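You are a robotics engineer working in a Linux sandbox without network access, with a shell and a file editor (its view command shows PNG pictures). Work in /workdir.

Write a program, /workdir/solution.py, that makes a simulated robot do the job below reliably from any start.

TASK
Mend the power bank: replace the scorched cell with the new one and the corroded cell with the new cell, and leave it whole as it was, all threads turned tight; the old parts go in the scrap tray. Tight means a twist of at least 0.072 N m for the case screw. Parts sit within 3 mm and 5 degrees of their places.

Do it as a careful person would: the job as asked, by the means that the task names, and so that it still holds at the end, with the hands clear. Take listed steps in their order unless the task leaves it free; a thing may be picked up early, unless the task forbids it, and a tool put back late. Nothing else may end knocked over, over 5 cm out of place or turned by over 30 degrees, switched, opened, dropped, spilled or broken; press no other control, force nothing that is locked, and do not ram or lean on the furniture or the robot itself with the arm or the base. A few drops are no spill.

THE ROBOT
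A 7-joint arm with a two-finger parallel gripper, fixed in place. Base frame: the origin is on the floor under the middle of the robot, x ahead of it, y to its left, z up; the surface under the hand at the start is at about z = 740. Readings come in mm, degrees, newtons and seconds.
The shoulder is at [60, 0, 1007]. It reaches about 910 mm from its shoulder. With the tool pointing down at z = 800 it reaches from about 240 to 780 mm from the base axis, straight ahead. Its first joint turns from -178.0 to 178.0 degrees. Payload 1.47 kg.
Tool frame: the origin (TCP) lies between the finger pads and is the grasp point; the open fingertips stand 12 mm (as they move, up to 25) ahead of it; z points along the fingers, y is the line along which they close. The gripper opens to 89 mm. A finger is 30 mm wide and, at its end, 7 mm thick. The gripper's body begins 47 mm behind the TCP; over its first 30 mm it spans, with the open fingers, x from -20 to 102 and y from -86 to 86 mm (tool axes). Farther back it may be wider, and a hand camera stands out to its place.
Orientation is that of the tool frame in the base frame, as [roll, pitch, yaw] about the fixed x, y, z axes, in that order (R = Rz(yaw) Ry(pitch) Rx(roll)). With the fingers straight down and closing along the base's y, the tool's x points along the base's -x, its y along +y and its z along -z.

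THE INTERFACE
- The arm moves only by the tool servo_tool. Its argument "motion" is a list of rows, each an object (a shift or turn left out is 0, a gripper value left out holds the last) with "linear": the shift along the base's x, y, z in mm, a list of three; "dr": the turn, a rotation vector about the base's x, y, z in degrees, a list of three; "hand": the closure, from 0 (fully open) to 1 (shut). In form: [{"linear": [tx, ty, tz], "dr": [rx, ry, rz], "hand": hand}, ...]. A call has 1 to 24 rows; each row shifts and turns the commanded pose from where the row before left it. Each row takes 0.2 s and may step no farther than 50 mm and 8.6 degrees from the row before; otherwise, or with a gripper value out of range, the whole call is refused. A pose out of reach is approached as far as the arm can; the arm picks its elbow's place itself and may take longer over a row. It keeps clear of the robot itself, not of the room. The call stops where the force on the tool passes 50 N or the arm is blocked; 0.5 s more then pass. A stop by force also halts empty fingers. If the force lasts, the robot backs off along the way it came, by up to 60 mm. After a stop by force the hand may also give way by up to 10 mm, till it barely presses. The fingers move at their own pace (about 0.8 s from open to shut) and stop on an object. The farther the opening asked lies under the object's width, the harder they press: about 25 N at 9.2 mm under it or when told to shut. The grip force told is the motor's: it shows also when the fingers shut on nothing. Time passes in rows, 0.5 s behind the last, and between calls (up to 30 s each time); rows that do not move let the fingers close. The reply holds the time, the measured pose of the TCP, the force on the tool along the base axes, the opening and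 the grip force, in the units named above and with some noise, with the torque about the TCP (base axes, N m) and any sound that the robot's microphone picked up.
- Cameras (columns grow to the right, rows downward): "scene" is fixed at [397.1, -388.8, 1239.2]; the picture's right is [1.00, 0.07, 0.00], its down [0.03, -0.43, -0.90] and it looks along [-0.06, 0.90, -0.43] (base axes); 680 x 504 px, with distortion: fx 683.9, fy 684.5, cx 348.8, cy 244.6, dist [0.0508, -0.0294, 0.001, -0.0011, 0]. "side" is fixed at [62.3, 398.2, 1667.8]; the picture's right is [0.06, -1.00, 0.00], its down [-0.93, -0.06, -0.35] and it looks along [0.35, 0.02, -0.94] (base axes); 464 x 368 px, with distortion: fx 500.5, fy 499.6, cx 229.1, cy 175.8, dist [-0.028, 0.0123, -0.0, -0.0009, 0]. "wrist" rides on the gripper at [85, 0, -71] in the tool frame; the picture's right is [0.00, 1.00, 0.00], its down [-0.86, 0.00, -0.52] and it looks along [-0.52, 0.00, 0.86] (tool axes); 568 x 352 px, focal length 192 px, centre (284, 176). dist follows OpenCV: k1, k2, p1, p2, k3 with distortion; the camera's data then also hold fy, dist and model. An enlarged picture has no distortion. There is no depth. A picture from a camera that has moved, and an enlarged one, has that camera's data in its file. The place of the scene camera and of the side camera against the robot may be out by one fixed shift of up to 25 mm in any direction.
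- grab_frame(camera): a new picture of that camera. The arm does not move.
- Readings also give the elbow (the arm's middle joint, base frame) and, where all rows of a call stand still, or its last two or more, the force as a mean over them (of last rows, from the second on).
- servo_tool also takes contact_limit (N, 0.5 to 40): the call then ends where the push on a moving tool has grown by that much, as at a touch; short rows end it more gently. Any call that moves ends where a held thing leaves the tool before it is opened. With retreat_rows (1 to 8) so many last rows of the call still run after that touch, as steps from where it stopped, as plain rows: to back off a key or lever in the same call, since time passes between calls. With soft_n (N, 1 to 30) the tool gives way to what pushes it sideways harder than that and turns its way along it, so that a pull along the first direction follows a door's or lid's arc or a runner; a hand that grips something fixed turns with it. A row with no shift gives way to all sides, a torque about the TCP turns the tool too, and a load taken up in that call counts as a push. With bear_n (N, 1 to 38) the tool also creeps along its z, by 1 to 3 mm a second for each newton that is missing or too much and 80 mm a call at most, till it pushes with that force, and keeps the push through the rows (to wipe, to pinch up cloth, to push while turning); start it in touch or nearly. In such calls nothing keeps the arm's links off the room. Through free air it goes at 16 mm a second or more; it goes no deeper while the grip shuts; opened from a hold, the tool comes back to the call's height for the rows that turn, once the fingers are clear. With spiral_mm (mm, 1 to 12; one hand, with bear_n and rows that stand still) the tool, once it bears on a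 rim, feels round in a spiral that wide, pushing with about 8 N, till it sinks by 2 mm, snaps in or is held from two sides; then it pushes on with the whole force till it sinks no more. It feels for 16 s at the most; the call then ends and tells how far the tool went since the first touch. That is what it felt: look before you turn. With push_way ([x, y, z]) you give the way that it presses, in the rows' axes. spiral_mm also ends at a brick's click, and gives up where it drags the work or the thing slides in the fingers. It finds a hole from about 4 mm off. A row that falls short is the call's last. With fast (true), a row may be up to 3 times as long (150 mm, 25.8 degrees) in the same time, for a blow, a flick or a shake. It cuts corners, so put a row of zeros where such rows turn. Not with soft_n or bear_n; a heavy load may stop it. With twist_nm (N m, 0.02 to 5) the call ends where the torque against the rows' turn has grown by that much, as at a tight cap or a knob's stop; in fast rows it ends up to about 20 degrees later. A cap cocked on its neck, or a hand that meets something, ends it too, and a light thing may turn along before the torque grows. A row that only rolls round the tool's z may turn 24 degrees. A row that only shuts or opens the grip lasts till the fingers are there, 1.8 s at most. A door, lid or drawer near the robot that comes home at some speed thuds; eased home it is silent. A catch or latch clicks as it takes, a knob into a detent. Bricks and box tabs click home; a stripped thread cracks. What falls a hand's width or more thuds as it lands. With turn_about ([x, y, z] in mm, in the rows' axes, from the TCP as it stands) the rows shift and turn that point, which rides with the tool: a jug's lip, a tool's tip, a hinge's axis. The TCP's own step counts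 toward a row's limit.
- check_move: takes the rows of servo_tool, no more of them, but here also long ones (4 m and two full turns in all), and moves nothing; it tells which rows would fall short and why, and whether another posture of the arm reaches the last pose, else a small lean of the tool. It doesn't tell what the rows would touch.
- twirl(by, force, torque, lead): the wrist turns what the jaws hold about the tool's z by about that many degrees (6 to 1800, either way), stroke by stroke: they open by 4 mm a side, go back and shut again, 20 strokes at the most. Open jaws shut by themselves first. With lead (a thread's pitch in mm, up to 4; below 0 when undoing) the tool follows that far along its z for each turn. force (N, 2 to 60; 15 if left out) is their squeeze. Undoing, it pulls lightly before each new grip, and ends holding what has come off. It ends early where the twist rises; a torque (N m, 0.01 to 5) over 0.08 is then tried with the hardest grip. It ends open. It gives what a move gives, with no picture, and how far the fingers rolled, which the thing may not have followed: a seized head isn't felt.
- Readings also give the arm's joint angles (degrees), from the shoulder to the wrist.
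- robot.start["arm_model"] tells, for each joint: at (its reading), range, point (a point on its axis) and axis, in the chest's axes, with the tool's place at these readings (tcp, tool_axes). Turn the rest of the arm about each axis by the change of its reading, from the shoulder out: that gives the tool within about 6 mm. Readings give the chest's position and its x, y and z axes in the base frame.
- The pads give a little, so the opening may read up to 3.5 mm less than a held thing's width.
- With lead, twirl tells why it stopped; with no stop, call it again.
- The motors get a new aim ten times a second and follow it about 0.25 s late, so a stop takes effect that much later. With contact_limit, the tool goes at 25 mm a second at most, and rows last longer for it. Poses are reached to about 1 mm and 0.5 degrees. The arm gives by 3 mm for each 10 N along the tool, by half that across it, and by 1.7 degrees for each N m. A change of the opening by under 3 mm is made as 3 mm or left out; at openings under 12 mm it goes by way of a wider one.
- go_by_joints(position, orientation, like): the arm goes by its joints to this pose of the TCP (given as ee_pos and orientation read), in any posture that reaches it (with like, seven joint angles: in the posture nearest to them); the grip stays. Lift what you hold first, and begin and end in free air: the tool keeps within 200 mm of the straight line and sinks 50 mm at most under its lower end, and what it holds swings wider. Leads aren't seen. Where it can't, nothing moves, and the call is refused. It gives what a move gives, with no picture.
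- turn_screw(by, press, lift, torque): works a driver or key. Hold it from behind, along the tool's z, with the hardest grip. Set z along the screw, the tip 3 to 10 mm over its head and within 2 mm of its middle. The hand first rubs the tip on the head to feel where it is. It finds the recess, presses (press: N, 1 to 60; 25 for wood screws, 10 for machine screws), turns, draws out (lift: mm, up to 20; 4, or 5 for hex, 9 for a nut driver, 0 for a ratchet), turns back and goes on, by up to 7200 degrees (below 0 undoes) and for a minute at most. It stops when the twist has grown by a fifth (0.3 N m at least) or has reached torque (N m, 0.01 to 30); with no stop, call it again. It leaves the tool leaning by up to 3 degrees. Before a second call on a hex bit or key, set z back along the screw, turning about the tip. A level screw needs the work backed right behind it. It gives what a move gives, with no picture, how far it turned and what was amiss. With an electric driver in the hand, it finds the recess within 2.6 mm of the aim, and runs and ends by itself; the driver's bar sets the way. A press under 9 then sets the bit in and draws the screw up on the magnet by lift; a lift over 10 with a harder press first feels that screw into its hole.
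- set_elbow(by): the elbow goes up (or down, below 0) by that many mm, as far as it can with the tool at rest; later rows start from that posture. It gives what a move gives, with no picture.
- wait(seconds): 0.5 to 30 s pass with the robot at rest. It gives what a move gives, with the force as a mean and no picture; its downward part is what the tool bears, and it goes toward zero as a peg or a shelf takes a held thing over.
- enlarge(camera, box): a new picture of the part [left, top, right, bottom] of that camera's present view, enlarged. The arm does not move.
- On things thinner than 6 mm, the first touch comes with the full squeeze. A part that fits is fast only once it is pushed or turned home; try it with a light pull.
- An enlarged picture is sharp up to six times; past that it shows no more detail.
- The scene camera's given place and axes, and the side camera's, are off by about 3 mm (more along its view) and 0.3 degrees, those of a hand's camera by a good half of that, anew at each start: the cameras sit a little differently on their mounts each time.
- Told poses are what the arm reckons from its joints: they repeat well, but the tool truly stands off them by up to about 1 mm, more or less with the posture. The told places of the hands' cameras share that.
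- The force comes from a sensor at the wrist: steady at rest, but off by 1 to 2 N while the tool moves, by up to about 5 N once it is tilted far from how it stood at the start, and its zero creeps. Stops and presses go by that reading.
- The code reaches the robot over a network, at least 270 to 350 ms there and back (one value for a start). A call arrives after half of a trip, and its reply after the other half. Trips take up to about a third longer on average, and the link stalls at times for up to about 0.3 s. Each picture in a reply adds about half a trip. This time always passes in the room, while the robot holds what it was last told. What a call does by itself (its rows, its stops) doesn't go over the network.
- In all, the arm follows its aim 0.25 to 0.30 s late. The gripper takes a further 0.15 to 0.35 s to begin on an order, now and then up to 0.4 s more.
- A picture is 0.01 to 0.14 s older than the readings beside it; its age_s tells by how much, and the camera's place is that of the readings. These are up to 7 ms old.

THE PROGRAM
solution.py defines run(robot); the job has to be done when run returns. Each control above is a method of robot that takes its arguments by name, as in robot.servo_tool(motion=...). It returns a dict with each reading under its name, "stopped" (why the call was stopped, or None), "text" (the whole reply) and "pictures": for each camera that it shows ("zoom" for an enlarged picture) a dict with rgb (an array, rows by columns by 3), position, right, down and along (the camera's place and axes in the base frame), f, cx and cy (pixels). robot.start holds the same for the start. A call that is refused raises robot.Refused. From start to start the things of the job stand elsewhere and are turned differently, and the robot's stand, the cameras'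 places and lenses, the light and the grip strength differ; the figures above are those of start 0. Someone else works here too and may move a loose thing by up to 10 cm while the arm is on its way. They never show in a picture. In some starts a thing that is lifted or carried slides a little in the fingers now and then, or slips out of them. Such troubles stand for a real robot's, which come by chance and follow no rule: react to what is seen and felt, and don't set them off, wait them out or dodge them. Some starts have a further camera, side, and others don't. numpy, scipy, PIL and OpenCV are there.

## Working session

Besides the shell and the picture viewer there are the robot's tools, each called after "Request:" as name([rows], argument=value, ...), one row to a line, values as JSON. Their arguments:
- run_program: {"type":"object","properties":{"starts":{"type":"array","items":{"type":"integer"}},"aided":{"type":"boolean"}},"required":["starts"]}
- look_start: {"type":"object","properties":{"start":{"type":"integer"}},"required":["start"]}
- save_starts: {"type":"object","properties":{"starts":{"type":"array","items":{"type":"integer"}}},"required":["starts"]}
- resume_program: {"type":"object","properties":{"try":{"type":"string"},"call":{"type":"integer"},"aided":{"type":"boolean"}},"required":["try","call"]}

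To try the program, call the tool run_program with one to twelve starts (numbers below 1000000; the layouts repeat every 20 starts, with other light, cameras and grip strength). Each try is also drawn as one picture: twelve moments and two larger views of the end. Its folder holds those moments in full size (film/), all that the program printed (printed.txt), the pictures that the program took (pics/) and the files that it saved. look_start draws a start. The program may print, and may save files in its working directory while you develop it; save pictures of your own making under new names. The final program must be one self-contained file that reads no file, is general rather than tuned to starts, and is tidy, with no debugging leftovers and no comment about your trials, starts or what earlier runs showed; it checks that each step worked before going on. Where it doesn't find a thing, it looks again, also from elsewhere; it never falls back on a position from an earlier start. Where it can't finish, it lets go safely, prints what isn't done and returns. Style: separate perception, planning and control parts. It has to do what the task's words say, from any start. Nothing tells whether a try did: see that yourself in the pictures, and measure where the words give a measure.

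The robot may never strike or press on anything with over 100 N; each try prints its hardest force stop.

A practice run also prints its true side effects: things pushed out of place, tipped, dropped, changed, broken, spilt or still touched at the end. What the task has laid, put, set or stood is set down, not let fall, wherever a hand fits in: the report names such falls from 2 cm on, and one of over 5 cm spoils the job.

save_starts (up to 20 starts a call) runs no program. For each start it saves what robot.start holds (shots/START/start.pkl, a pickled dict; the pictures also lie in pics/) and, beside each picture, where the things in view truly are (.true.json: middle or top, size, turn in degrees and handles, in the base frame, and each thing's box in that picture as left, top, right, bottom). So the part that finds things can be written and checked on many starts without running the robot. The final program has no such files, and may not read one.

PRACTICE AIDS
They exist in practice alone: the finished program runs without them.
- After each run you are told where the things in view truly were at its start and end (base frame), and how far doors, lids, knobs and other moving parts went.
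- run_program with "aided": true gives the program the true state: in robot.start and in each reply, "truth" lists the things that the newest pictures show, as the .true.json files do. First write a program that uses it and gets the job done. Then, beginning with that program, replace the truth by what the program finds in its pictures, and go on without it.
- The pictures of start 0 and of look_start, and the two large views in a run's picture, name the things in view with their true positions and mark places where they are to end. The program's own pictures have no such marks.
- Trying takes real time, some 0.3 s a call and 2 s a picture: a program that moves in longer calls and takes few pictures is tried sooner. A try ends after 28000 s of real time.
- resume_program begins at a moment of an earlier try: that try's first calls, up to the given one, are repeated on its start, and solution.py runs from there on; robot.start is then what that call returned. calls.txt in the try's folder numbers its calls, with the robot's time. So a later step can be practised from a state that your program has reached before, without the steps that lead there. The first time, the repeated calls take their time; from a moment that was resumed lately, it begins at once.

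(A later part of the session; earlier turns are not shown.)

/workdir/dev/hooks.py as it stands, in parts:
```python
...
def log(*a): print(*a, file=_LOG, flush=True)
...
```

```bash
cd /workdir && wc -l src/*.py && cat > dev/lg.sh <<'E'
#!/bin/bash
# lg.sh RUN FROM TO [width]: log lines between two call numbers, shortened
awk -v a=$2 -v b=$3 '{ if (match($0,/#[0-9]+/)) n=substr($0,RSTART+1,RLENGTH-1)+0; if (n>=a && n<=b) print }' /workdir/runs/$1/log.txt | sed -E 's/: the force on the tool changed.*//; s/STOP stopped in row/STOP/; s/\{.mean force.: (\[[^]]*\])\}/M\1/; s/ T \[[^,]*, [^,]*, ([^]]*)\]/ Tz \1/; s/ +/ /g; s/\[ /[/g; s/ \]/]/g; s/ f [0-9]+ \[568 352\]//; s/view<//; s/ q7 -?[0-9]+//' | cut -c1-${4:-170}
E
chmod +x dev/lg.sh; dev/lg.sh 018_start0 17 34; dev/lg.sh 018_start0 98 200 | grep -v "move<go"
```

```text
  135 src/a_geometry.py
  270 src/b_vision.py
  214 src/c_finders.py
   81 src/d_planning.py
  130 src/e_control.py
  267 src/f_job.py
 1097 total
#17 35s move<go<reach_screw [-58.97 -0.63 135.3] y101.9 t[0.3 -0.] F [-0.1 -0.1 0.1] Tz 0.0 g 14.8 0.0 
#18 36s move<reach_screw<undo_screw [-59.25 0.51 122.8] y101.9 t[0.3 -0.] F [-0.1 0.1 0.3] Tz 0.01 g 14.8 0.1 
#19 38s move<reach_screw<undo_screw [-59.18 0.44 122.1] y101.9 t[0.3 -0.] F [-0.1 0.1 0.2] Tz 0.0 g 14.8 0.0 
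#20 39s move<settle<reach_screw [-59.25 0.22 121.3] y101.9 t[-0. -0.4] F [-0.1 0.5 0.2] Tz 0.01 g 14.8 0.1 
#21 41s roll<reach_screw<undo_screw [-59.54 -0.2 121.5] y-18.3 t[-0.2 0.2] F [-0.4 0. 0.3] Tz 0.01 g 14.8 0.1 
#22 43s open<shut<undo_screw [-59.75 -0.13 121.3] y-18.1 t[-0.2 0.1] F [-0.5 -0.2 0.1] Tz -0.01 g 9.0 24.8 M[-0.32, 0.24, 0.08]
#23 46s roll<undo_screw [-60.53 -0.34 122.] y-137.7 t[0.3 -0.1] F [-2.7 -1.8 1.] Tz 0.0 g 9.0 24.9 
#24 47s open<undo_screw [-59.25 -0.06 121.5] y-138.1 t[0.4 -0.3] F [0. 0.4 0.2] Tz 0.01 g 14.8 0.1 M[-0.5, 0.83, 0.2]
#25 50s roll<undo_screw [-58.76 0.01 121.4] y-18.3 t[-0.1 -0.1] F [-0.4 -0.5 -0.2] Tz 0.01 g 14.8 0.0 
#26 52s open<shut<undo_screw [-59.47 -0.27 121.2] y-18.0 t[-0.1 -0.1] F [-0.4 -0.6 0.] Tz 0.0 g 9.0 24.8 M[-0.58, 0.01, 0.02]
#27 55s roll<undo_screw [-60.38 -0.2 122.] y-137.9 t[0.3 -0.] F [-2.8 -0.9 0.4] Tz 0.0 g 9.0 24.9 
#28 57s open<undo_screw [-58.97 -0.06 122.] y-138.0 t[0.3 -0.1] F [-0.1 0. 0.1] Tz 0.0 g 14.8 0.1 M[-0.61, 0.39, 0.11]
#29 60s roll<undo_screw [-58.97 0.22 121.5] y-18.2 t[-0.1 -0.1] F [0. 0.1 0.] Tz 0.0 g 14.8 0.0 
#30 62s open<shut<undo_screw [-59.32 0.15 121.5] y-18.1 t[-0.1 -0.1] F [-0.4 -0.1 0.1] Tz 0.0 g 9.0 24.5 M[-0.16, 0.1, 0.01]
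#31 64s roll<undo_screw [-60.32 -0.83 121.9] y-137.6 t[0.3 -0.2] F [-3. -0.1 0.] Tz 0.01 g 9.0 25.1 
#32 66s open<undo_screw [-59.18 0.01 121.8] y-138.1 t[0.3 -0.2] F [-0.1 0.1 -0.2] Tz 0.0 g 14.8 0.2 M[-0.92, 0.56, 0.06]
#33 69s roll<undo_screw [-59.61 -0.27 121.2] y-18.2 t[-0. -0.] F [-0.1 0.2 -0.3] Tz 0.0 g 14.8 0.1 
#34 71s open<shut<undo_screw [-59.54 -0.34 121.2] y-18.1 t[-0. -0.] F [-0.1 0. -0.2] Tz -0.01 g 9.0 25.2 M[0.11, 0.18, -0.11]
#98 217s open<shut<undo_screw [59.68 -0.21 121.6] y-28.7 t[0.1 -0.2] F [-0.6 -0.1 0.3] Tz 0.0 g 9.0 25.2 M[-0.19, 0.24, 0.38]
#99 220s roll<undo_screw [58.69 -0.21 122.3] y-148.6 t[0.1 -0.1] F [-2.1 -1.3 1.1] Tz 0.0 g 9.0 25.6 
#100 222s open<undo_screw [60.18 -0.14 122.1] y-148.6 t[0.1 -0.1] F [-0.1 0.1 0.5] Tz 0.01 g 14.8 0.1 M[-0.87, 0.56, 0.52]
#101 225s roll<undo_screw [59.4 -0.35 121.6] y-29.1 t[0. -0.4] F [-0.3 0.1 0.3] Tz 0.01 g 14.8 0.1 
#102 226s open<shut<undo_screw [59.4 -0.63 121.6] y-28.8 t[0.2 -0.1] F [-0.1 -0.5 0.1] Tz 0.01 g 9.0 24.8 M[-0.2, -0.25, 0.15]
#103 230s roll<undo_screw [58.98 -0.07 121.9] y-148.8 t[0.1 -0.2] F [-0.7 -0.3 0.3] Tz 0.01 g 9.0 24.4 
#104 231s open<leave_screw<undo_screw [59.05 0.01 122.2] y-148.9 t[0.1 -0.2] F [-0.1 0.3 0.2] Tz 0.01 g 16.0 0.0 M[-0.14, 0.24, 0.22]
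#105 233s move<leave_screw<undo_screw [59.12 0.08 138.1] y-148.9 t[0.1 -0.2] F [0. 0.6 0.5] Tz 0.01 g 15.6 0.0 
 #107 pic v009 close<refit
 fit refit ['v009'] x [1.08 0.63 -0. 0. 0. 0.03] share 1.00
 > fit_pose ['[1.14 0.69 40.] y0.0 t[0. -0.]', 1.0]
#109 245s move<pick [1.14 0.5 97.6] y179.8 t[0. 0.1] F [-0.2 -0.1 0.3] Tz 0.0 g 43.7 0.1 
#110 246s move<pick [1.14 0.78 95.5] y-179.7 t[-0. 0.1] F [-0.2 -0.1 0.5] Tz 0.0 g 43.7 0.1 
#111 248s open<shut<pick [1.14 0.64 95.5] y-179.7 t[-0. 0.1] F [-0.2 -0.9 0.6] Tz -0.03 g 32.0 25.0 M[-0.57, -0.32, 0.59]
#112 250s rest<pick [1.14 0.64 95.5] y-179.8 t[-0. 0.1] F [-0.1 -1. 0.6] Tz -0.03 g 32.0 24.8 M[-0.85, -0.57, 0.56]
#113 251s move<pick [1.21 0.29 100.9] y-179.7 t[-0. 0.1] F [-0.1 -0.1 -0.1] Tz -0.01 g 32.0 25.1 
#114 252s rest<pick [1.13 0.22 100.6] y-179.7 t[-0. 0.1] F [-0.2 0.1 -0.2] Tz 0.0 g 32.0 25.5 M[-0.09, 0.15, -0.18]
#115 255s move<pick [0.57 0.22 157.1] y-179.7 t[-0. 0.1] F [-0.4 0.4 -0.6] Tz 0.0 g 32.0 24.4 
 #116 pic v010 close<in_hand
 fit in_hand ['v010'] x [0.1 1.4 -0.24 -0.36 -0.34 -0.07] share 0.98
 > fit_pose ['[0.9 1.27 101.36] y0.1 t[-0.3 0.4]', 0.9765625]
 > parking_place [-2.6 -102.74 0.1] y0.0 t[0. 0.]
#118 260s move<set_down [-2.66 -104.28 62.3] y-179.8 t[0.4 -0.3] F [-0.1 -0.1 -0.3] Tz 0.0 g 32.0 24.9 
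#119 262s feel<set_down [-2.51 -104. 60.9] y-179.8 t[0.3 -0.3] F [-0.3 0. 0.6] Tz 0.0 g 32.0 24.3 STOP 5
#120 264s open<set_down [-2.44 -104.07 61.] y-179.8 t[0.4 -0.3] F [0. 0. 0.3] Tz 0.0 g 46.0 0.0 M[-0.03, -0.02, 0.31]
#121 266s move<set_down [-3.22 -103.86 95.8] y-179.8 t[0.3 -0.3] F [-0.1 -0.1 0.3] Tz 0.0 g 46.0 0.0 
 #123 pic v011 close<refit
 fit refit ['v011'] x [0.32 0.55 0. -0. -0. 0.04] share 0.91
 > fit_pose ['[0.37 0.61 76.] y0.0 t[-0. 0.]', 0.9051724137931034]
#125 276s move<pick [0.99 0.22 107.2] y-179.9 t[0.2 -0.2] F [0.1 -0. 0.2] Tz 0.0 g 25.4 0.1 
#126 277s move<pick [0.85 0.64 104.4] y-179.9 t[-0.2 0.1] F [-0.2 0.2 0.] Tz 0.01 g 25.4 0.1 
#127 279s open<shut<pick [0.78 0.43 104.4] y-179.9 t[-0.2 0.1] F [-0.3 -0.3 0.3] Tz 0.0 g 14.0 24.8 M[-0.22, 0.08, 0.21]
#128 280s rest<pick [0.78 0.43 104.4] y-179.9 t[-0.2 0.1] F [-0.1 -0.4 0.2] Tz 0.0 g 14.0 24.6 M[-0.45, -0.15, 0.26]
#129 282s move<pick [0.5 0.57 110.] y180.0 t[-0.2 0.1] F [-0. -0.7 0.1] Tz 0.0 g 14.0 25.3 
#130 283s rest<pick [0.43 0.5 109.8] y180.0 t[-0.2 0.1] F [-0.1 -0.6 0.] Tz 0.0 g 14.0 25.6 M[-0.5, -0.34, 0.03]
#131 285s move<pick [0.29 0.36 129.2] y-179.9 t[-0.2 0.1] F [0.1 0.3 -0.1] Tz 0.0 g 14.0 24.8 
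 #132 pic v012 close<in_hand
 fit in_hand ['v012'] x [-0.13 0.71 0.88 0. 0.32 -0.14] share 0.94
 > fit_pose ['[-0.29 1.02 101.68] y-0.1 t[0.3 -0.]', 0.9354838709677419]
 > parking_place [-190. -105.81 0.1] y0.0 t[0. 0.]
#134 291s move<set_down [-189.83 -106.72 33.5] y-179.9 t[-0.2 0.1] F [-0.1 0.2 0.1] Tz 0.01 g 14.0 25.1 
#135 294s feel<set_down [-189.41 -106.16 27.9] y-179.9 t[-0.2 0.1] F [-0.3 0.1 0.9] Tz 0.01 g 14.0 25.6 STOP 11
#136 296s open<set_down [-189.55 -106.16 27.9] y-179.9 t[-0.6 0.4] F [0. 0. 0.3] Tz 0.0 g 25.4 0.1 M[-0.01, -0.06, 0.48]
#137 298s move<set_down [-189.9 -106.65 62.7] y-179.9 t[-0.5 0.3] F [0. 0.1 0.3] Tz 0.01 g 25.4 0.0 
 #139 pic v013 close
 > cell_kinds ['good', 'scorched', 'good', 'corroded', 'good']
 #141 pic v014 close<refit
 fit refit ['v014'] x [3.14 2.71 -0.01 0. -0. 1.58] share 1.00
 > fit_pose ['[-241.46 9.6 0.09] y-4.6 t[-0. -0.]', 1.0]
#143 312s move<pick [-21.35 -0.15 83.1] y180.0 t[-0.2 0.] F [0.1 0.1 0.1] Tz 0.01 g 28.1 0.0 
#144 314s move<pick [-21.35 -0.15 80.6] y180.0 t[-0.2 0.] F [0. 0.1 0.4] Tz 0.01 g 28.1 0.1 
#145 315s open<shut<pick [-21.42 -0.08 80.7] y180.0 t[-0.2 -0.1] F [0.1 0.1 0.4] Tz 0.01 g 16.0 24.8 M[0.1, 0.04, 0.34]
#146 317s rest<pick [-21.42 -0.08 80.7] y180.0 t[-0.2 -0.1] F [0.1 0.2 0.4] Tz 0.01 g 16.0 24.9 M[0.12, 0.05, 0.41]
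#147 318s move<pick [-21.63 -0.15 85.3] y180.0 t[-0.2 -0.1] F [0.1 0.3 -0.2] Tz 0.01 g 16.0 25.0 
#148 320s rest<pick [-21.56 -0.22 85.2] y180.0 t[-0.2 -0.1] F [0.1 0.3 0.] Tz 0.0 g 16.0 25.4 M[0.23, 0.06, -0.15]
#149 322s move<pick [-21.49 -0.29 120.2] y180.0 t[-0.2 -0.1] F [-0.3 0. -0.5] Tz 0.02 g 16.0 25.0 
#151 328s move<set_down [-266.2 11.13 78.6] y180.0 t[-0.2 0.] F [0.1 0.2 0.] Tz 0.01 g 16.0 25.0 
#152 332s feel<set_down [-266.55 11.48 72.3] y180.0 t[-0.2 -0.1] F [0.2 0.2 0.6] Tz 0.01 g 16.0 25.4 STOP 15
#153 333s open<set_down [-266.55 11.48 72.3] y180.0 t[-0.2 -0.1] F [0.2 0.2 0.1] Tz 0.01 g 28.1 0.2 M[0.35, 0.03, 0.22]
#154 335s move<set_down [-266.9 11.13 107.4] y180.0 t[-0.2 -0.1] F [-0.4 0.4 0.] Tz 0.01 g 28.1 0.1 
 #156 pic v015 close<look_at_case
 fit look_at_case ['v015'] x [0.35 0.29 0. 0. 0. 0.01] share 0.91
 > fit_pose ['[0.4 0.35 0.] y-0.0 t[0. -0.]', 0.9090909090909091]
 #158 pic v016 close
 search find_holder v016 [(0.69, '[250.08 -1.86 30.1] y179.9 t[0. 0.]')]
 fit find_holder ['v016'] x [-0.04 -0.76 -0.01 -0. -0. 0.12] share 0.91
 > fit_pose ['[250.12 -1.1 0.09] y180.0 t[0. -0.]', 0.9071428571428571]
 #160 pic v017 close
 > spot_standing ['[279.75 -28.75 4.09] y44.9 t[0. 0.]', '[220.36 -28.6 4.09] y44.9 t[0. 0.]']
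 #162 pic v018 close
 fit ['v018'] x [0.6 0.28 0. -0.06 -0.3 -0.] share 1.00
 > fit_pose ['[220.07 -28. 4.09] y90.0 t[-0.1 -0.3]', 1.0]
#164 352s move<pick [220.13 -27.9 77.] y90.2 t[0.1 -0.3] F [-0.2 0.2 0.4] Tz 0.01 g 28.1 0.1 
#165 353s move<pick [219.63 -28.96 73.9] y90.2 t[0.1 -0.3] F [-0.1 0.1 0.4] Tz 0.01 g 28.1 0.1 
#166 355s open<shut<pick [219.7 -28.88 74.1] y90.2 t[0.1 -0.3] F [0. 0.1 0.4] Tz 0.01 g 16.0 24.8 M[0.11, 0.16, 0.38]
#167 356s rest<pick [219.7 -28.88 74.1] y90.2 t[0.1 -0.3] F [-0.1 0.2 0.5] Tz 0.01 g 16.0 25.1 M[0.14, 0.17, 0.47]
#168 358s move<pick [219.92 -28.25 80.] y90.2 t[0.1 -0.3] F [-0.4 0.4 -0.1] Tz 0.0 g 16.0 25.0 
#169 359s rest<pick [219.92 -28.39 79.8] y90.2 t[0.1 -0.3] F [-0.4 0.4 -0.2] Tz 0.0 g 16.0 25.4 M[0.11, 0.58, -0.12]
#170 361s move<pick [219.7 -28.46 110.3] y90.2 t[0.1 -0.3] F [-0.1 0.4 -0.1] Tz 0.01 g 16.0 24.4 
 #172 pic v019 close<in_hand
 fit in_hand ['v019'] x [-0.1 0.03 0. 0.03 0.1 -0.] share 0.14
 > fit_pose ['[52.48 -7.78 124.89] y152.6 t[-0.2 -0.2]', 0.14285714285714285]
#173 369s move<lower [-21.07 0.7 113.] y-179.9 t[0.1 0.] F [0.1 0.2 0.5] Tz 0.01 g 0.0 20.2 
#174 372s feel<lower [-20.64 0.55 106.] y180.0 t[0.1 -0.] F [-0.2 -0.1 0.6] Tz 0.01 g 0.0 20.2 
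#175 374s feel<lower [-20.85 1.19 98.6] y-179.9 t[0.1 0.1] F [-0.1 0.4 0.8] Tz 0.01 g 0.0 20.1 STOP 8
#176 376s open [-20.22 0.27 98.6] y180.0 t[0.1 0.1] F [-0.1 0.1 0.3] Tz 0.01 g 28.1 0.2 M[0.05, 0.26, 0.55]
#177 378s move [-21.21 0.7 138.4] y-179.9 t[0.1 0.] F [0.1 0.1 0.] Tz 0.01 g 28.1 0.1 
#179 383s move<pick [21.5 -0.26 83.1] y-179.9 t[0.1 0.1] F [-0.3 0.1 0.5] Tz 0.01 g 28.1 0.2 
#180 384s move<pick [21.71 0.1 80.1] y-179.9 t[0.1 0.1] F [-0.1 0.1 0.4] Tz 0.01 g 28.1 0.2 
#181 386s open<shut<pick [21.78 0.03 80.1] y-179.9 t[0.1 0.] F [-0.1 0.4 0.5] Tz 0.01 g 16.0 24.6 M[0.15, 0.3, 0.38]
#182 387s rest<pick [21.78 0.03 80.1] y-179.9 t[0.1 0.] F [-0.1 0.3 0.4] Tz 0.01 g 16.0 24.8 M[0.16, 0.34, 0.45]
#183 389s move<pick [22.49 0.31 86.1] y-179.9 t[0.1 0.1] F [-0.1 0.2 0.] Tz 0.01 g 16.0 24.9 
#184 390s rest<pick [22.49 0.31 86.] y-179.9 t[0.1 0.1] F [-0.1 0.1 -0.2] Tz 0.01 g 16.0 25.0 M[0.03, 0.16, -0.17]
#185 392s move<pick [22.42 0.66 120.] y-179.9 t[0.1 0.] F [-0.1 0.4 -0.2] Tz 0.01 g 16.0 24.7 
#187 398s move<set_down [-216.71 7.04 78.] y-179.9 t[-0.1 -0.3] F [-0.3 0.3 0.1] Tz 0.01 g 16.0 24.8 
#188 402s feel<set_down [-216.71 7.04 71.8] y-179.9 t[0. -0.3] F [-0.1 0.1 0.4] Tz 0.01 g 16.0 25.2 STOP 14
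#189 404s open<set_down [-216.64 6.97 71.8] y-179.9 t[0. -0.2] F [0. 0. 0.2] Tz 0.01 g 28.1 0.1 M[0.02, 0.08, 0.21]
#190 406s move<set_down [-216.5 7.11 107.4] y180.0 t[-0. -0.3] F [-0.2 0.2 0.4] Tz 0.01 g 28.1 0.1 
 #192 pic v020 close<look_at_case
 fit look_at_case ['v020'] x [0.15 -0.05 0. 0. 0. -0.03] share 0.88
 > fit_pose ['[0.56 0.3 0.] y-0.0 t[0. -0.]', 0.875]
 #194 pic v021 close
 search find_holder v021 [(0.65, '[251.54 -1.63 30.09] y179.9 t[0. 0.]')]
 fit find_holder ['v021'] x [1.45 -0.34 -0.01 -0. -0. 0.12] share 0.89
 > fit_pose ['[250.09 -1.29 0.08] y180.0 t[0. -0.]', 0.8857142857142857]
 #196 pic v022 close
 > spot_standing ['[279.72 -28.94 4.08] y44.9 t[0. 0.]']
 #198 pic v023 close
 fit ['v023'] x [0.83 -0.47 0. -0.08 -0.25 -0.] share 0.99
 > fit_pose ['[280.19 -28.11 4.08] y90.0 t[-0.1 -0.2]', 0.9897959183673469]
#200 423s move<pick [280.37 -28.47 76.8] y89.9 t[-0.1 0.] F [-0.5 0.4 0.3] Tz 0.01 g 28.1 0.0 
```

```bash
cd /workdir && wc -l src/*.py dev/*.py && cat src/a_geometry.py src/b_vision.py
```

```text
   135 src/a_geometry.py
   270 src/b_vision.py
   214 src/c_finders.py
    81 src/d_planning.py
   130 src/e_control.py
   267 src/f_job.py
     5 dev/build.py
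   259 dev/core.py
    71 dev/hooks.py
    90 dev/lib.py
    12 dev/mont.py
    12 dev/show.py
  1097 dev/sol.py
    14 dev/util.py
    14 dev/x1.py
    23 dev/x2.py
    20 dev/x3.py
    12 dev/xs.py
  2726 total
"""Mends the power bank: opens it, changes the two bad cells, closes it and tightens its screws.

The file has five parts: geometry, perception, planning, control and the job itself.
Lengths are in mm, angles in degrees, forces in N and torques in N m.
"""
import cv2
import numpy as np
from scipy.ndimage import gaussian_filter1d, map_coordinates
from scipy.spatial.transform import Rotation


class Trouble(Exception):
    """A step that cannot be finished."""


# ======================================================================================================================
# Geometry
# ======================================================================================================================

UP = np.array([0.0, 0.0, 1.0])


def turn(vector):
    """Rotation matrix of a rotation vector."""
    return Rotation.from_rotvec(np.array(vector, float), degrees=True).as_matrix()


def turn_of(matrix):
    return Rotation.from_matrix(matrix).as_rotvec(degrees=True)


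def length(v):
    return float(np.linalg.norm(v))


def unit(v):
    v = np.asarray(v, float)
    return v / np.maximum(np.linalg.norm(v, axis=-1, keepdims=True), 1e-9)


def wrap(angle, period=360.0):
    return (angle + period / 2) % period - period / 2


def bearing(v):
    return float(np.degrees(np.arctan2(v[1], v[0])))


class Pose:
    """A rigid frame: origin p and axes R (columns). Calling it maps points out of the frame."""

    def __init__(self, p=(0, 0, 0), R=None):
        self.p = np.array(p, float)
        self.R = np.eye(3) if R is None else np.array(R, float)

    @staticmethod
    def level(p, yaw):
        return Pose(p, turn([0, 0, yaw]))

    @staticmethod
    def down(p, yaw):
        """The tool with its fingers straight down and its camera towards yaw."""
        return Pose(p, turn([0, 0, yaw]) @ turn([180, 0, 0]))

    def __call__(self, points):
        return np.asarray(points, float) @ self.R.T + self.p

    def __mul__(self, other):
        return Pose(self(other.p), self.R @ other.R)

    def inv(self):
        return Pose(-self.R.T @ self.p, self.R.T)

    def shifted(self, d):
        """Moved along the outer frame's axes."""
        return Pose(self.p + d, self.R)

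    def raised(self, dz):
        return self.shifted(dz * UP)

    def at_height(self, z):
        return self.raised(z - self.p[2])

    def nudged(self, shift, spin=(0, 0, 0)):
        """Moved and turned in its own axes."""
        return self * Pose(shift, turn(spin))

    def swung(self, spin, about):
        """Turned in the outer frame's axes round a point."""
        R = turn(spin)
        return Pose(about + R @ (self.p - about), R @ self.R)

    @property
    def yaw(self):
        return bearing(self.R[:, 0])

    @property
    def tilt(self):
        return float(np.degrees(np.arccos(min(1.0, abs(self.R[2, 2])))))


# The robot.
SHOULDER = np.array([60.0, 0.0, 1007.0])
TABLE = 740.0
WIDEST = 88.9
WRIST_BEHIND, WRIST_ASIDE, STRETCH = 247.0, 76.0, 632.0
CAMERA = Pose((85, 0, -71), np.array([(0, 1, 0), (-0.856, 0, -0.517), (-0.517, 0, 0.856)]).T)

# The power bank, in a frame on the table under its middle: x along it, y away from the robot.
FIXTURE_HALF, FIXTURE_TOP = (87.5, 33.7), 26.2
DECK = 40.0
POST_TOP = 76.0
STANDOFF_TOP, STANDOFF_RADIUS = 92.0, 4.0
SCREWS = (-59.4, 59.4)
SOCKETS = (-42.4, -21.2, 0.0, 21.2, 42.4)
SOCKET_FLOOR = 10.0

# The loose parts, each in a frame at the middle of its underside.
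COVER_HALF, COVER_HEIGHT = (69.45, 15.75), 56.0
PORT, PORT_HALF = 30.0, (6.5, 2.6)
BOARD_HALF, BOARD_THICKNESS, BOARD_HOLE = (66.0, 12.0), 1.6, 5.3
COIL_WIDTH = 13.0
CELL_RADIUS, CELL_SHOULDER, CELL_LENGTH = 8.0, 63.5, 65.0
HOLDER_FLOOR = 4.0
HEAD_RADIUS, HEAD_HEIGHT, PITCH, THREAD_TURNS = 4.5, 4.0, 0.8, 6.0
DRIVER_LENGTH, SHANK_RADIUS = 97.0, 3.0
HOLDER_HALF, HOLDER_TOP = (60.0, 50.0), 30.0
TRAY_HALF, TRAY_TOP, TRAY_FLOOR = (65.0, 50.0), 30.0, 2.0


def finger_tip(gap):
    """How far the fingertips stand ahead of the TCP at this opening."""
    return float(np.interp(gap, (0, 9, 24, 40, 55, 70, WIDEST), (24.7, 25.2, 25.2, 24.2, 22.4, 19.0, 12.0)))


# ======================================================================================================================
# Perception: pictures, outlines and the two ways of matching them
# ======================================================================================================================

CUES = {
    'light': (1 / 3, 1 / 3, 1 / 3),
    'dark': (-1 / 3, -1 / 3, -1 / 3),
    'blue': (-1.0, 0.0, 1.0),
    'green': (-0.6, 1.0, -0.4),
    'yellow': (0.6, 0.4, -1.0),
    'red': (1.0, -0.6, -0.4),
    'any': (0.0, 0.0, 0.0),
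}


def ramp(value, low, high):
    return np.clip((value - low) / (high - low), 0, 1)


def evidence(rgb, colour):
    """From 0 to 1: how surely white-balanced pixels have this colour."""
    r, g, b = np.moveaxis(rgb, -1, 0)

    def over(one, other):
        return (one - other) / (one + other + 0.03)

    return {
        'blue': lambda: ramp(over(b, r), 0.15, 0.28),
        'red': lambda: ramp(over(r, g), 0.27, 0.37),
        'green': lambda: ramp(over(g, r), 0.08, 0.18) * ramp(over(g, b), 0.04, 0.12),
        'yellow': lambda: ramp(over(g, b), 0.2, 0.32) * ramp(over(g, r), -0.2, -0.14),
        'dark': lambda: ramp(-(r + g + b) / 3, -0.7, -0.55) * ramp(-np.abs(over(b, r)), -0.25, -0.15),
    }[colour]()


class Outline:
    """Points on edges, each with its tangent, its outward way and the colour step across it."""

    def __init__(self, points, tangents, outward, cue):
        self.points = np.asarray(points, float).reshape(-1, 3)
        self.tangents, self.outward, self.cue = (
            np.broadcast_to(np.asarray(a, float), self.points.shape)
            for a in (tangents, outward, CUES[cue] if isinstance(cue, str) else cue))

    def parts(self):
        return self.points, self.tangents, self.outward, self.cue

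    def __add__(self, other):
        return Outline(*(np.vstack(pair) for pair in zip(self.parts(), other.parts())))

    def __getitem__(self, keep):
        return Outline(*(a[keep] for a in self.parts()))

    def facing(self, eye, towards=True):
        return self[((self.outward * (eye - self.points)).sum(1) > 0) == towards]


def joined(outlines):
    return Outline(*(np.vstack(parts) for parts in zip(*(outline.parts() for outline in outlines))))


def segment(a, b, outward, cue, step=2.0):
    a, b = np.array(a, float), np.array(b, float)
    n = max(2, int(length(b - a) / step))
    return Outline(a + np.outer((np.arange(n) + 0.5) / n, b - a), unit(b - a), outward, cue)


def rectangle(centre, half, cue, trim=1.0, step=2.0):
    (x, y, z), (a, b) = centre, half
    return joined(segment((x - a + trim, y + s * b, z), (x + a - trim, y + s * b, z), (0, s, 0), cue, step)
                  + segment((x + s * a, y - b + trim, z), (x + s * a, y + b - trim, z), (s, 0, 0), cue, step)
                  for s in (-1, 1))


def circle(centre, radius, cue, n=24):
    a = np.arange(n) * 2 * np.pi / n
    outward = np.stack([np.cos(a), np.sin(a), 0 * a], 1)
    return Outline(centre + radius * outward, np.cross(UP, outward), outward, cue)


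def flanks(foot, height, radius, eye, cue, step=2.0):
    """The two sides of an upright cylinder as seen from eye."""
    foot = np.array(foot, float)
    sight = (eye - foot) * [1, 1, 0]
    angle = np.degrees(np.arccos(min(1.0, radius / max(length(sight), 1e-6))))
    ways = [turn([0, 0, s * angle]) @ unit(sight) for s in (-1, 1)]
    return joined(segment(foot + radius * w, foot + radius * w + height * UP, w, cue, step) for w in ways)


def box(pose, low, high):
    return pose.inv(), np.array(low, float), np.array(high, float)


def hidden(eye, points, boxes):
    """Which points lie behind one of the boxes."""
    behind = np.zeros(len(points), bool)
    for into, low, high in boxes:
        start = into(eye)
        way = into(points) - start
        way[np.abs(way) < 1e-9] = 1e-9
        a, b = (low - start) / way, (high - start) / way
        enter, leave = np.minimum(a, b).max(1), np.maximum(a, b).min(1)
        behind |= (enter < leave) & (leave > 0) & (enter < 1 - 0.7 / np.linalg.norm(way, axis=1))
    return behind


def hand_boxes(tool, gap):
    """Boxes round the fingers, their linkage and the gripper's body."""
    g, tip = gap / 2, finger_tip(gap)
    boxes = [box(tool, (-40, -60, -120), (38, 60, -47))]
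    for s in (-1, 1):
        for x, y0, y1, z0, z1 in ((16, g - 0.3, g + 8, tip - 42, tip + 0.7), (10, g + 6, g + 14, tip - 42, tip - 10),
                                  (17, g + 2, g + 26, tip - 56, tip - 30), (17, g + 8, 70, -50, tip - 44)):
            boxes.append(box(tool, (-x, min(s * y0, s * y1), z0), (x, max(s * y0, s * y1), z1)))
    return boxes


class View:
    """A picture, white-balanced so that the bare table is 1, with its camera."""

    def __init__(self, picture, white=None, mount=np.zeros(6), tool=None, gap=None):
        self.told = Pose(picture['position'], Rotation.from_matrix(
            np.array([picture['right'], picture['down'], picture['along']]).T).as_matrix())
        self.camera = self.told.nudged(mount[:3], mount[3:])
        self.f = picture['f']
        self.centre = np.array([picture['cx'], picture['cy']]) - 0.5
        self.k = picture.get('dist', (0, 0))[:2]
        self.raw = np.asarray(picture['rgb'], np.float32)
        if white is None:
            brightness = self.raw.sum(-1)
            white = np.median(self.raw[brightness >= np.percentile(brightness, 65)], axis=0)
        self.rgb = self.raw / np.maximum(white, 1)
        self.size = np.array(self.raw.shape[1::-1])
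        self.tool = tool
        self.boxes = [] if tool is None else hand_boxes(tool, gap)

    def project(self, points, camera=None):
        local = (camera or self.camera).inv()(points)
        flat = local[..., :2] / np.maximum(local[..., 2:], 1e-3)
        r2 = np.minimum((flat ** 2).sum(-1, keepdims=True), 1.0)
        return self.centre + self.f * flat * (1 + self.k[0] * r2 + self.k[1] * r2 ** 2)

    def shows(self, points, boxes=()):
        pixels = self.project(points)
        inside = np.all((pixels > 2) & (pixels < self.size - 3), axis=-1)
        return inside & ~hidden(self.camera.p, points, self.boxes + list(boxes))

    def colours(self, pixels, image=None):
        image = self.rgb if image is None else image
        where = [pixels[..., 1], pixels[..., 0]]
        return np.stack([map_coordinates(image[..., c], where, order=1, mode='nearest') for c in range(3)], -1)

    def from_above(self, centre, radius, step):
        """The level plane through centre as a map: its points, their colours and which of them are in sight."""
        axis = np.arange(-radius, radius + step / 2, step)
        points = np.stack(np.meshgrid(axis, axis, [0.0]), -1)[:, :, 0] + centre
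        spread = 0.4 * step * self.f / length(centre - self.camera.p)
        smooth = cv2.GaussianBlur(self.rgb, (0, 0), max(0.5, spread))
        seen = self.shows(points.reshape(-1, 3)).reshape(points.shape[:2])
        return points, self.colours(self.project(points), smooth), seen

    def normals(self, pose, outline):
        """Pixels of the outline's points and its outward normals there."""
        pixels = self.project(pose(outline.points))
        along = unit(self.project(pose(outline.points + 0.1 * outline.tangents)) - pixels)
        normal = np.stack([-along[:, 1], along[:, 0]], 1)
        outward = self.project(pose(outline.points + 0.1 * outline.outward)) - pixels
        return pixels, normal * np.where((normal * outward).sum(1) < 0, -1, 1)[:, None]

    def edges(self, pose, outline, reach):
        """The best colour step within reach of each outline point: its pixel, normal, weight and pixels per mm."""
        pixels, normal = self.normals(pose, outline)
        scale = self.f / np.linalg.norm(pose(outline.points) - self.camera.p, axis=1)
        span = np.maximum(reach * scale, 1.5)
        steps = np.arange(-2 * np.ceil(span.max()) - 6, 2 * np.ceil(span.max()) + 7) / 2
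        line = pixels[:, None] + steps[None, :, None] * normal[:, None]
        side = np.stack([-normal[:, 1], normal[:, 0]], 1)[:, None]
        profile = sum(self.colours(line + k * side) for k in (-1, 0, 1)) / 3
        slope = -2 * gaussian_filter1d(profile, 1.8, axis=1, order=1, mode='nearest')
        strength = np.where(outline.cue.any(1)[:, None], (slope * outline.cue[:, None]).sum(-1),
                            np.sqrt((slope ** 2).mean(-1)))
        peak = (strength >= np.roll(strength, 1, 1)) & (strength >= np.roll(strength, -1, 1))
        near = np.clip(1 - 0.6 * (steps / span[:, None]) ** 2, 0, 1) * (np.abs(steps) <= span[:, None])
        merit = np.sqrt(np.maximum(strength, 0)) * near * peak
        best = np.clip(merit.argmax(1), 1, len(steps) - 2)
        before, top, after = (strength[np.arange(len(best)), best + k] for k in (-1, 0, 1))
        offset = steps[best] + 0.25 * np.clip((before - after) / np.minimum(before - 2 * top + after, -1e-9), -1, 1)
        weight = ramp(top, 0.006, 0.026) * (merit.max(1) > 0)
        return pixels + offset[:, None] * normal, normal, weight, scale


def fit(place, sigma, reaches=(3.0, 1.5, 0.8, 0.6), start=None):
    """Fits outlines to the edges in pictures by the parameters x, each of them held to 0 by its sigma.

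    place(x) lists (view, camera, pose, outline, boxes that hide it). Returns x and the share of edge points met.
    """
    sigma = np.array(sigma, float)
    x = np.zeros(len(sigma)) if start is None else np.array(start, float)
    share = 0.0
    for reach in reaches:
        found = {}
        for k, (view, camera, pose, outline, boxes) in enumerate(place(x)):
            view.camera = camera
            outline = outline[view.shows(pose(outline.points), boxes)]
            if len(outline.points):
                found[k] = (outline.points, *view.edges(pose, outline, reach))
        if sum(len(f[0]) for f in found.values()) < 8:
            return x, 0.0

        def misses(x):
            placed = place(x)
            return np.concatenate([
                ((placed[k][0].project(placed[k][2](points), placed[k][1]) - pixels) * normal).sum(1) / scale
                for k, (points, pixels, normal, _, scale) in found.items()])

        weight = np.concatenate([f[3] for f in found.values()])
        miss = misses(x)
        slope = np.stack([(misses(x + 0.01 * e) - miss) / 0.01 for e in np.eye(len(x))], 1)
        for _ in range(4):
            w = np.sqrt(weight / (1 + (miss / (0.3 * reach)) ** 2)) / 0.4
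            x = x - np.linalg.lstsq(np.vstack([slope * w[:, None], np.diag(1 / sigma)]),
                                    np.concatenate([miss * w, x / sigma]), rcond=None)[0]
            miss = misses(x)
        share = float(np.mean((np.abs(miss) < reach) & (weight > 0.2)))
    return x, share


def fit_pose(views, guess, model, sigma, reaches=(3.0, 1.5, 0.8, 0.6), about=(0, 0, 0)):
    """Refines a thing's pose. model(eye) gives its outline; sigma holds three shifts and three turns round about."""
    outlines = [model(guess.inv()(view.camera.p)) for view in views]

    def pose(x):
        return guess.nudged(about + x[:3], x[3:]).nudged(np.negative(about))

    x, share = fit(lambda x: [(v, v.camera, pose(x), o, ()) for v, o in zip(views, outlines)], sigma, reaches)
    return pose(x), share


def search(view, centre, radius, colour, pattern, size, step=2.0, yaws=range(0, 180, 3), count=1):
    """The best places, within radius of centre and at its height, for a pattern of one colour: (score, pose) each.

    pattern(x, y) is above 0 where the colour belongs and below 0 where it must not be; size is its radius.
    """
    points, rgb, seen = view.from_above(np.asarray(centre, float), radius + size, step)
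    found = (evidence(rgb, colour) * seen).astype(np.float32)
    axis = np.arange(-np.ceil(size / step), np.ceil(size / step) + 1) * step
    x, y = np.meshgrid(axis, axis)
    scores = []
    for yaw in np.radians(yaws):
        signs = pattern(x * np.cos(yaw) + y * np.sin(yaw), y * np.cos(yaw) - x * np.sin(yaw))
        kernel = (signs > 0) / np.sum(signs > 0) - (signs < 0) / np.sum(signs < 0)
        scores.append(cv2.filter2D(found, -1, kernel.astype(np.float32), borderType=cv2.BORDER_CONSTANT))
    best = np.where(np.linalg.norm(points - centre, axis=-1) <= radius, np.max(scores, 0), -1)
    places = []
    for _ in range(count):
        i, j = np.unravel_index(best.argmax(), best.shape)
        places.append((float(best[i, j]), Pose.level(points[i, j], yaws[int(np.argmax([s[i, j] for s in scores]))])))
        best[np.linalg.norm(points - points[i, j], axis=-1) < size] = -1
    return places


def slab(half, rim, hollow=(0, 0)):
    """The pattern of a rectangle with a bare rim round it, and its radius."""
    def pattern(x, y):
        beyond = np.maximum(np.abs(x) - half[0], np.abs(y) - half[1])
        inside = (beyond <= 0) & ((np.abs(x) >= hollow[0]) | (np.abs(y) >= hollow[1]))
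        return 1.0 * inside - ((beyond > 0) & (beyond <= rim))
    return pattern, length(np.add(half, rim))
```

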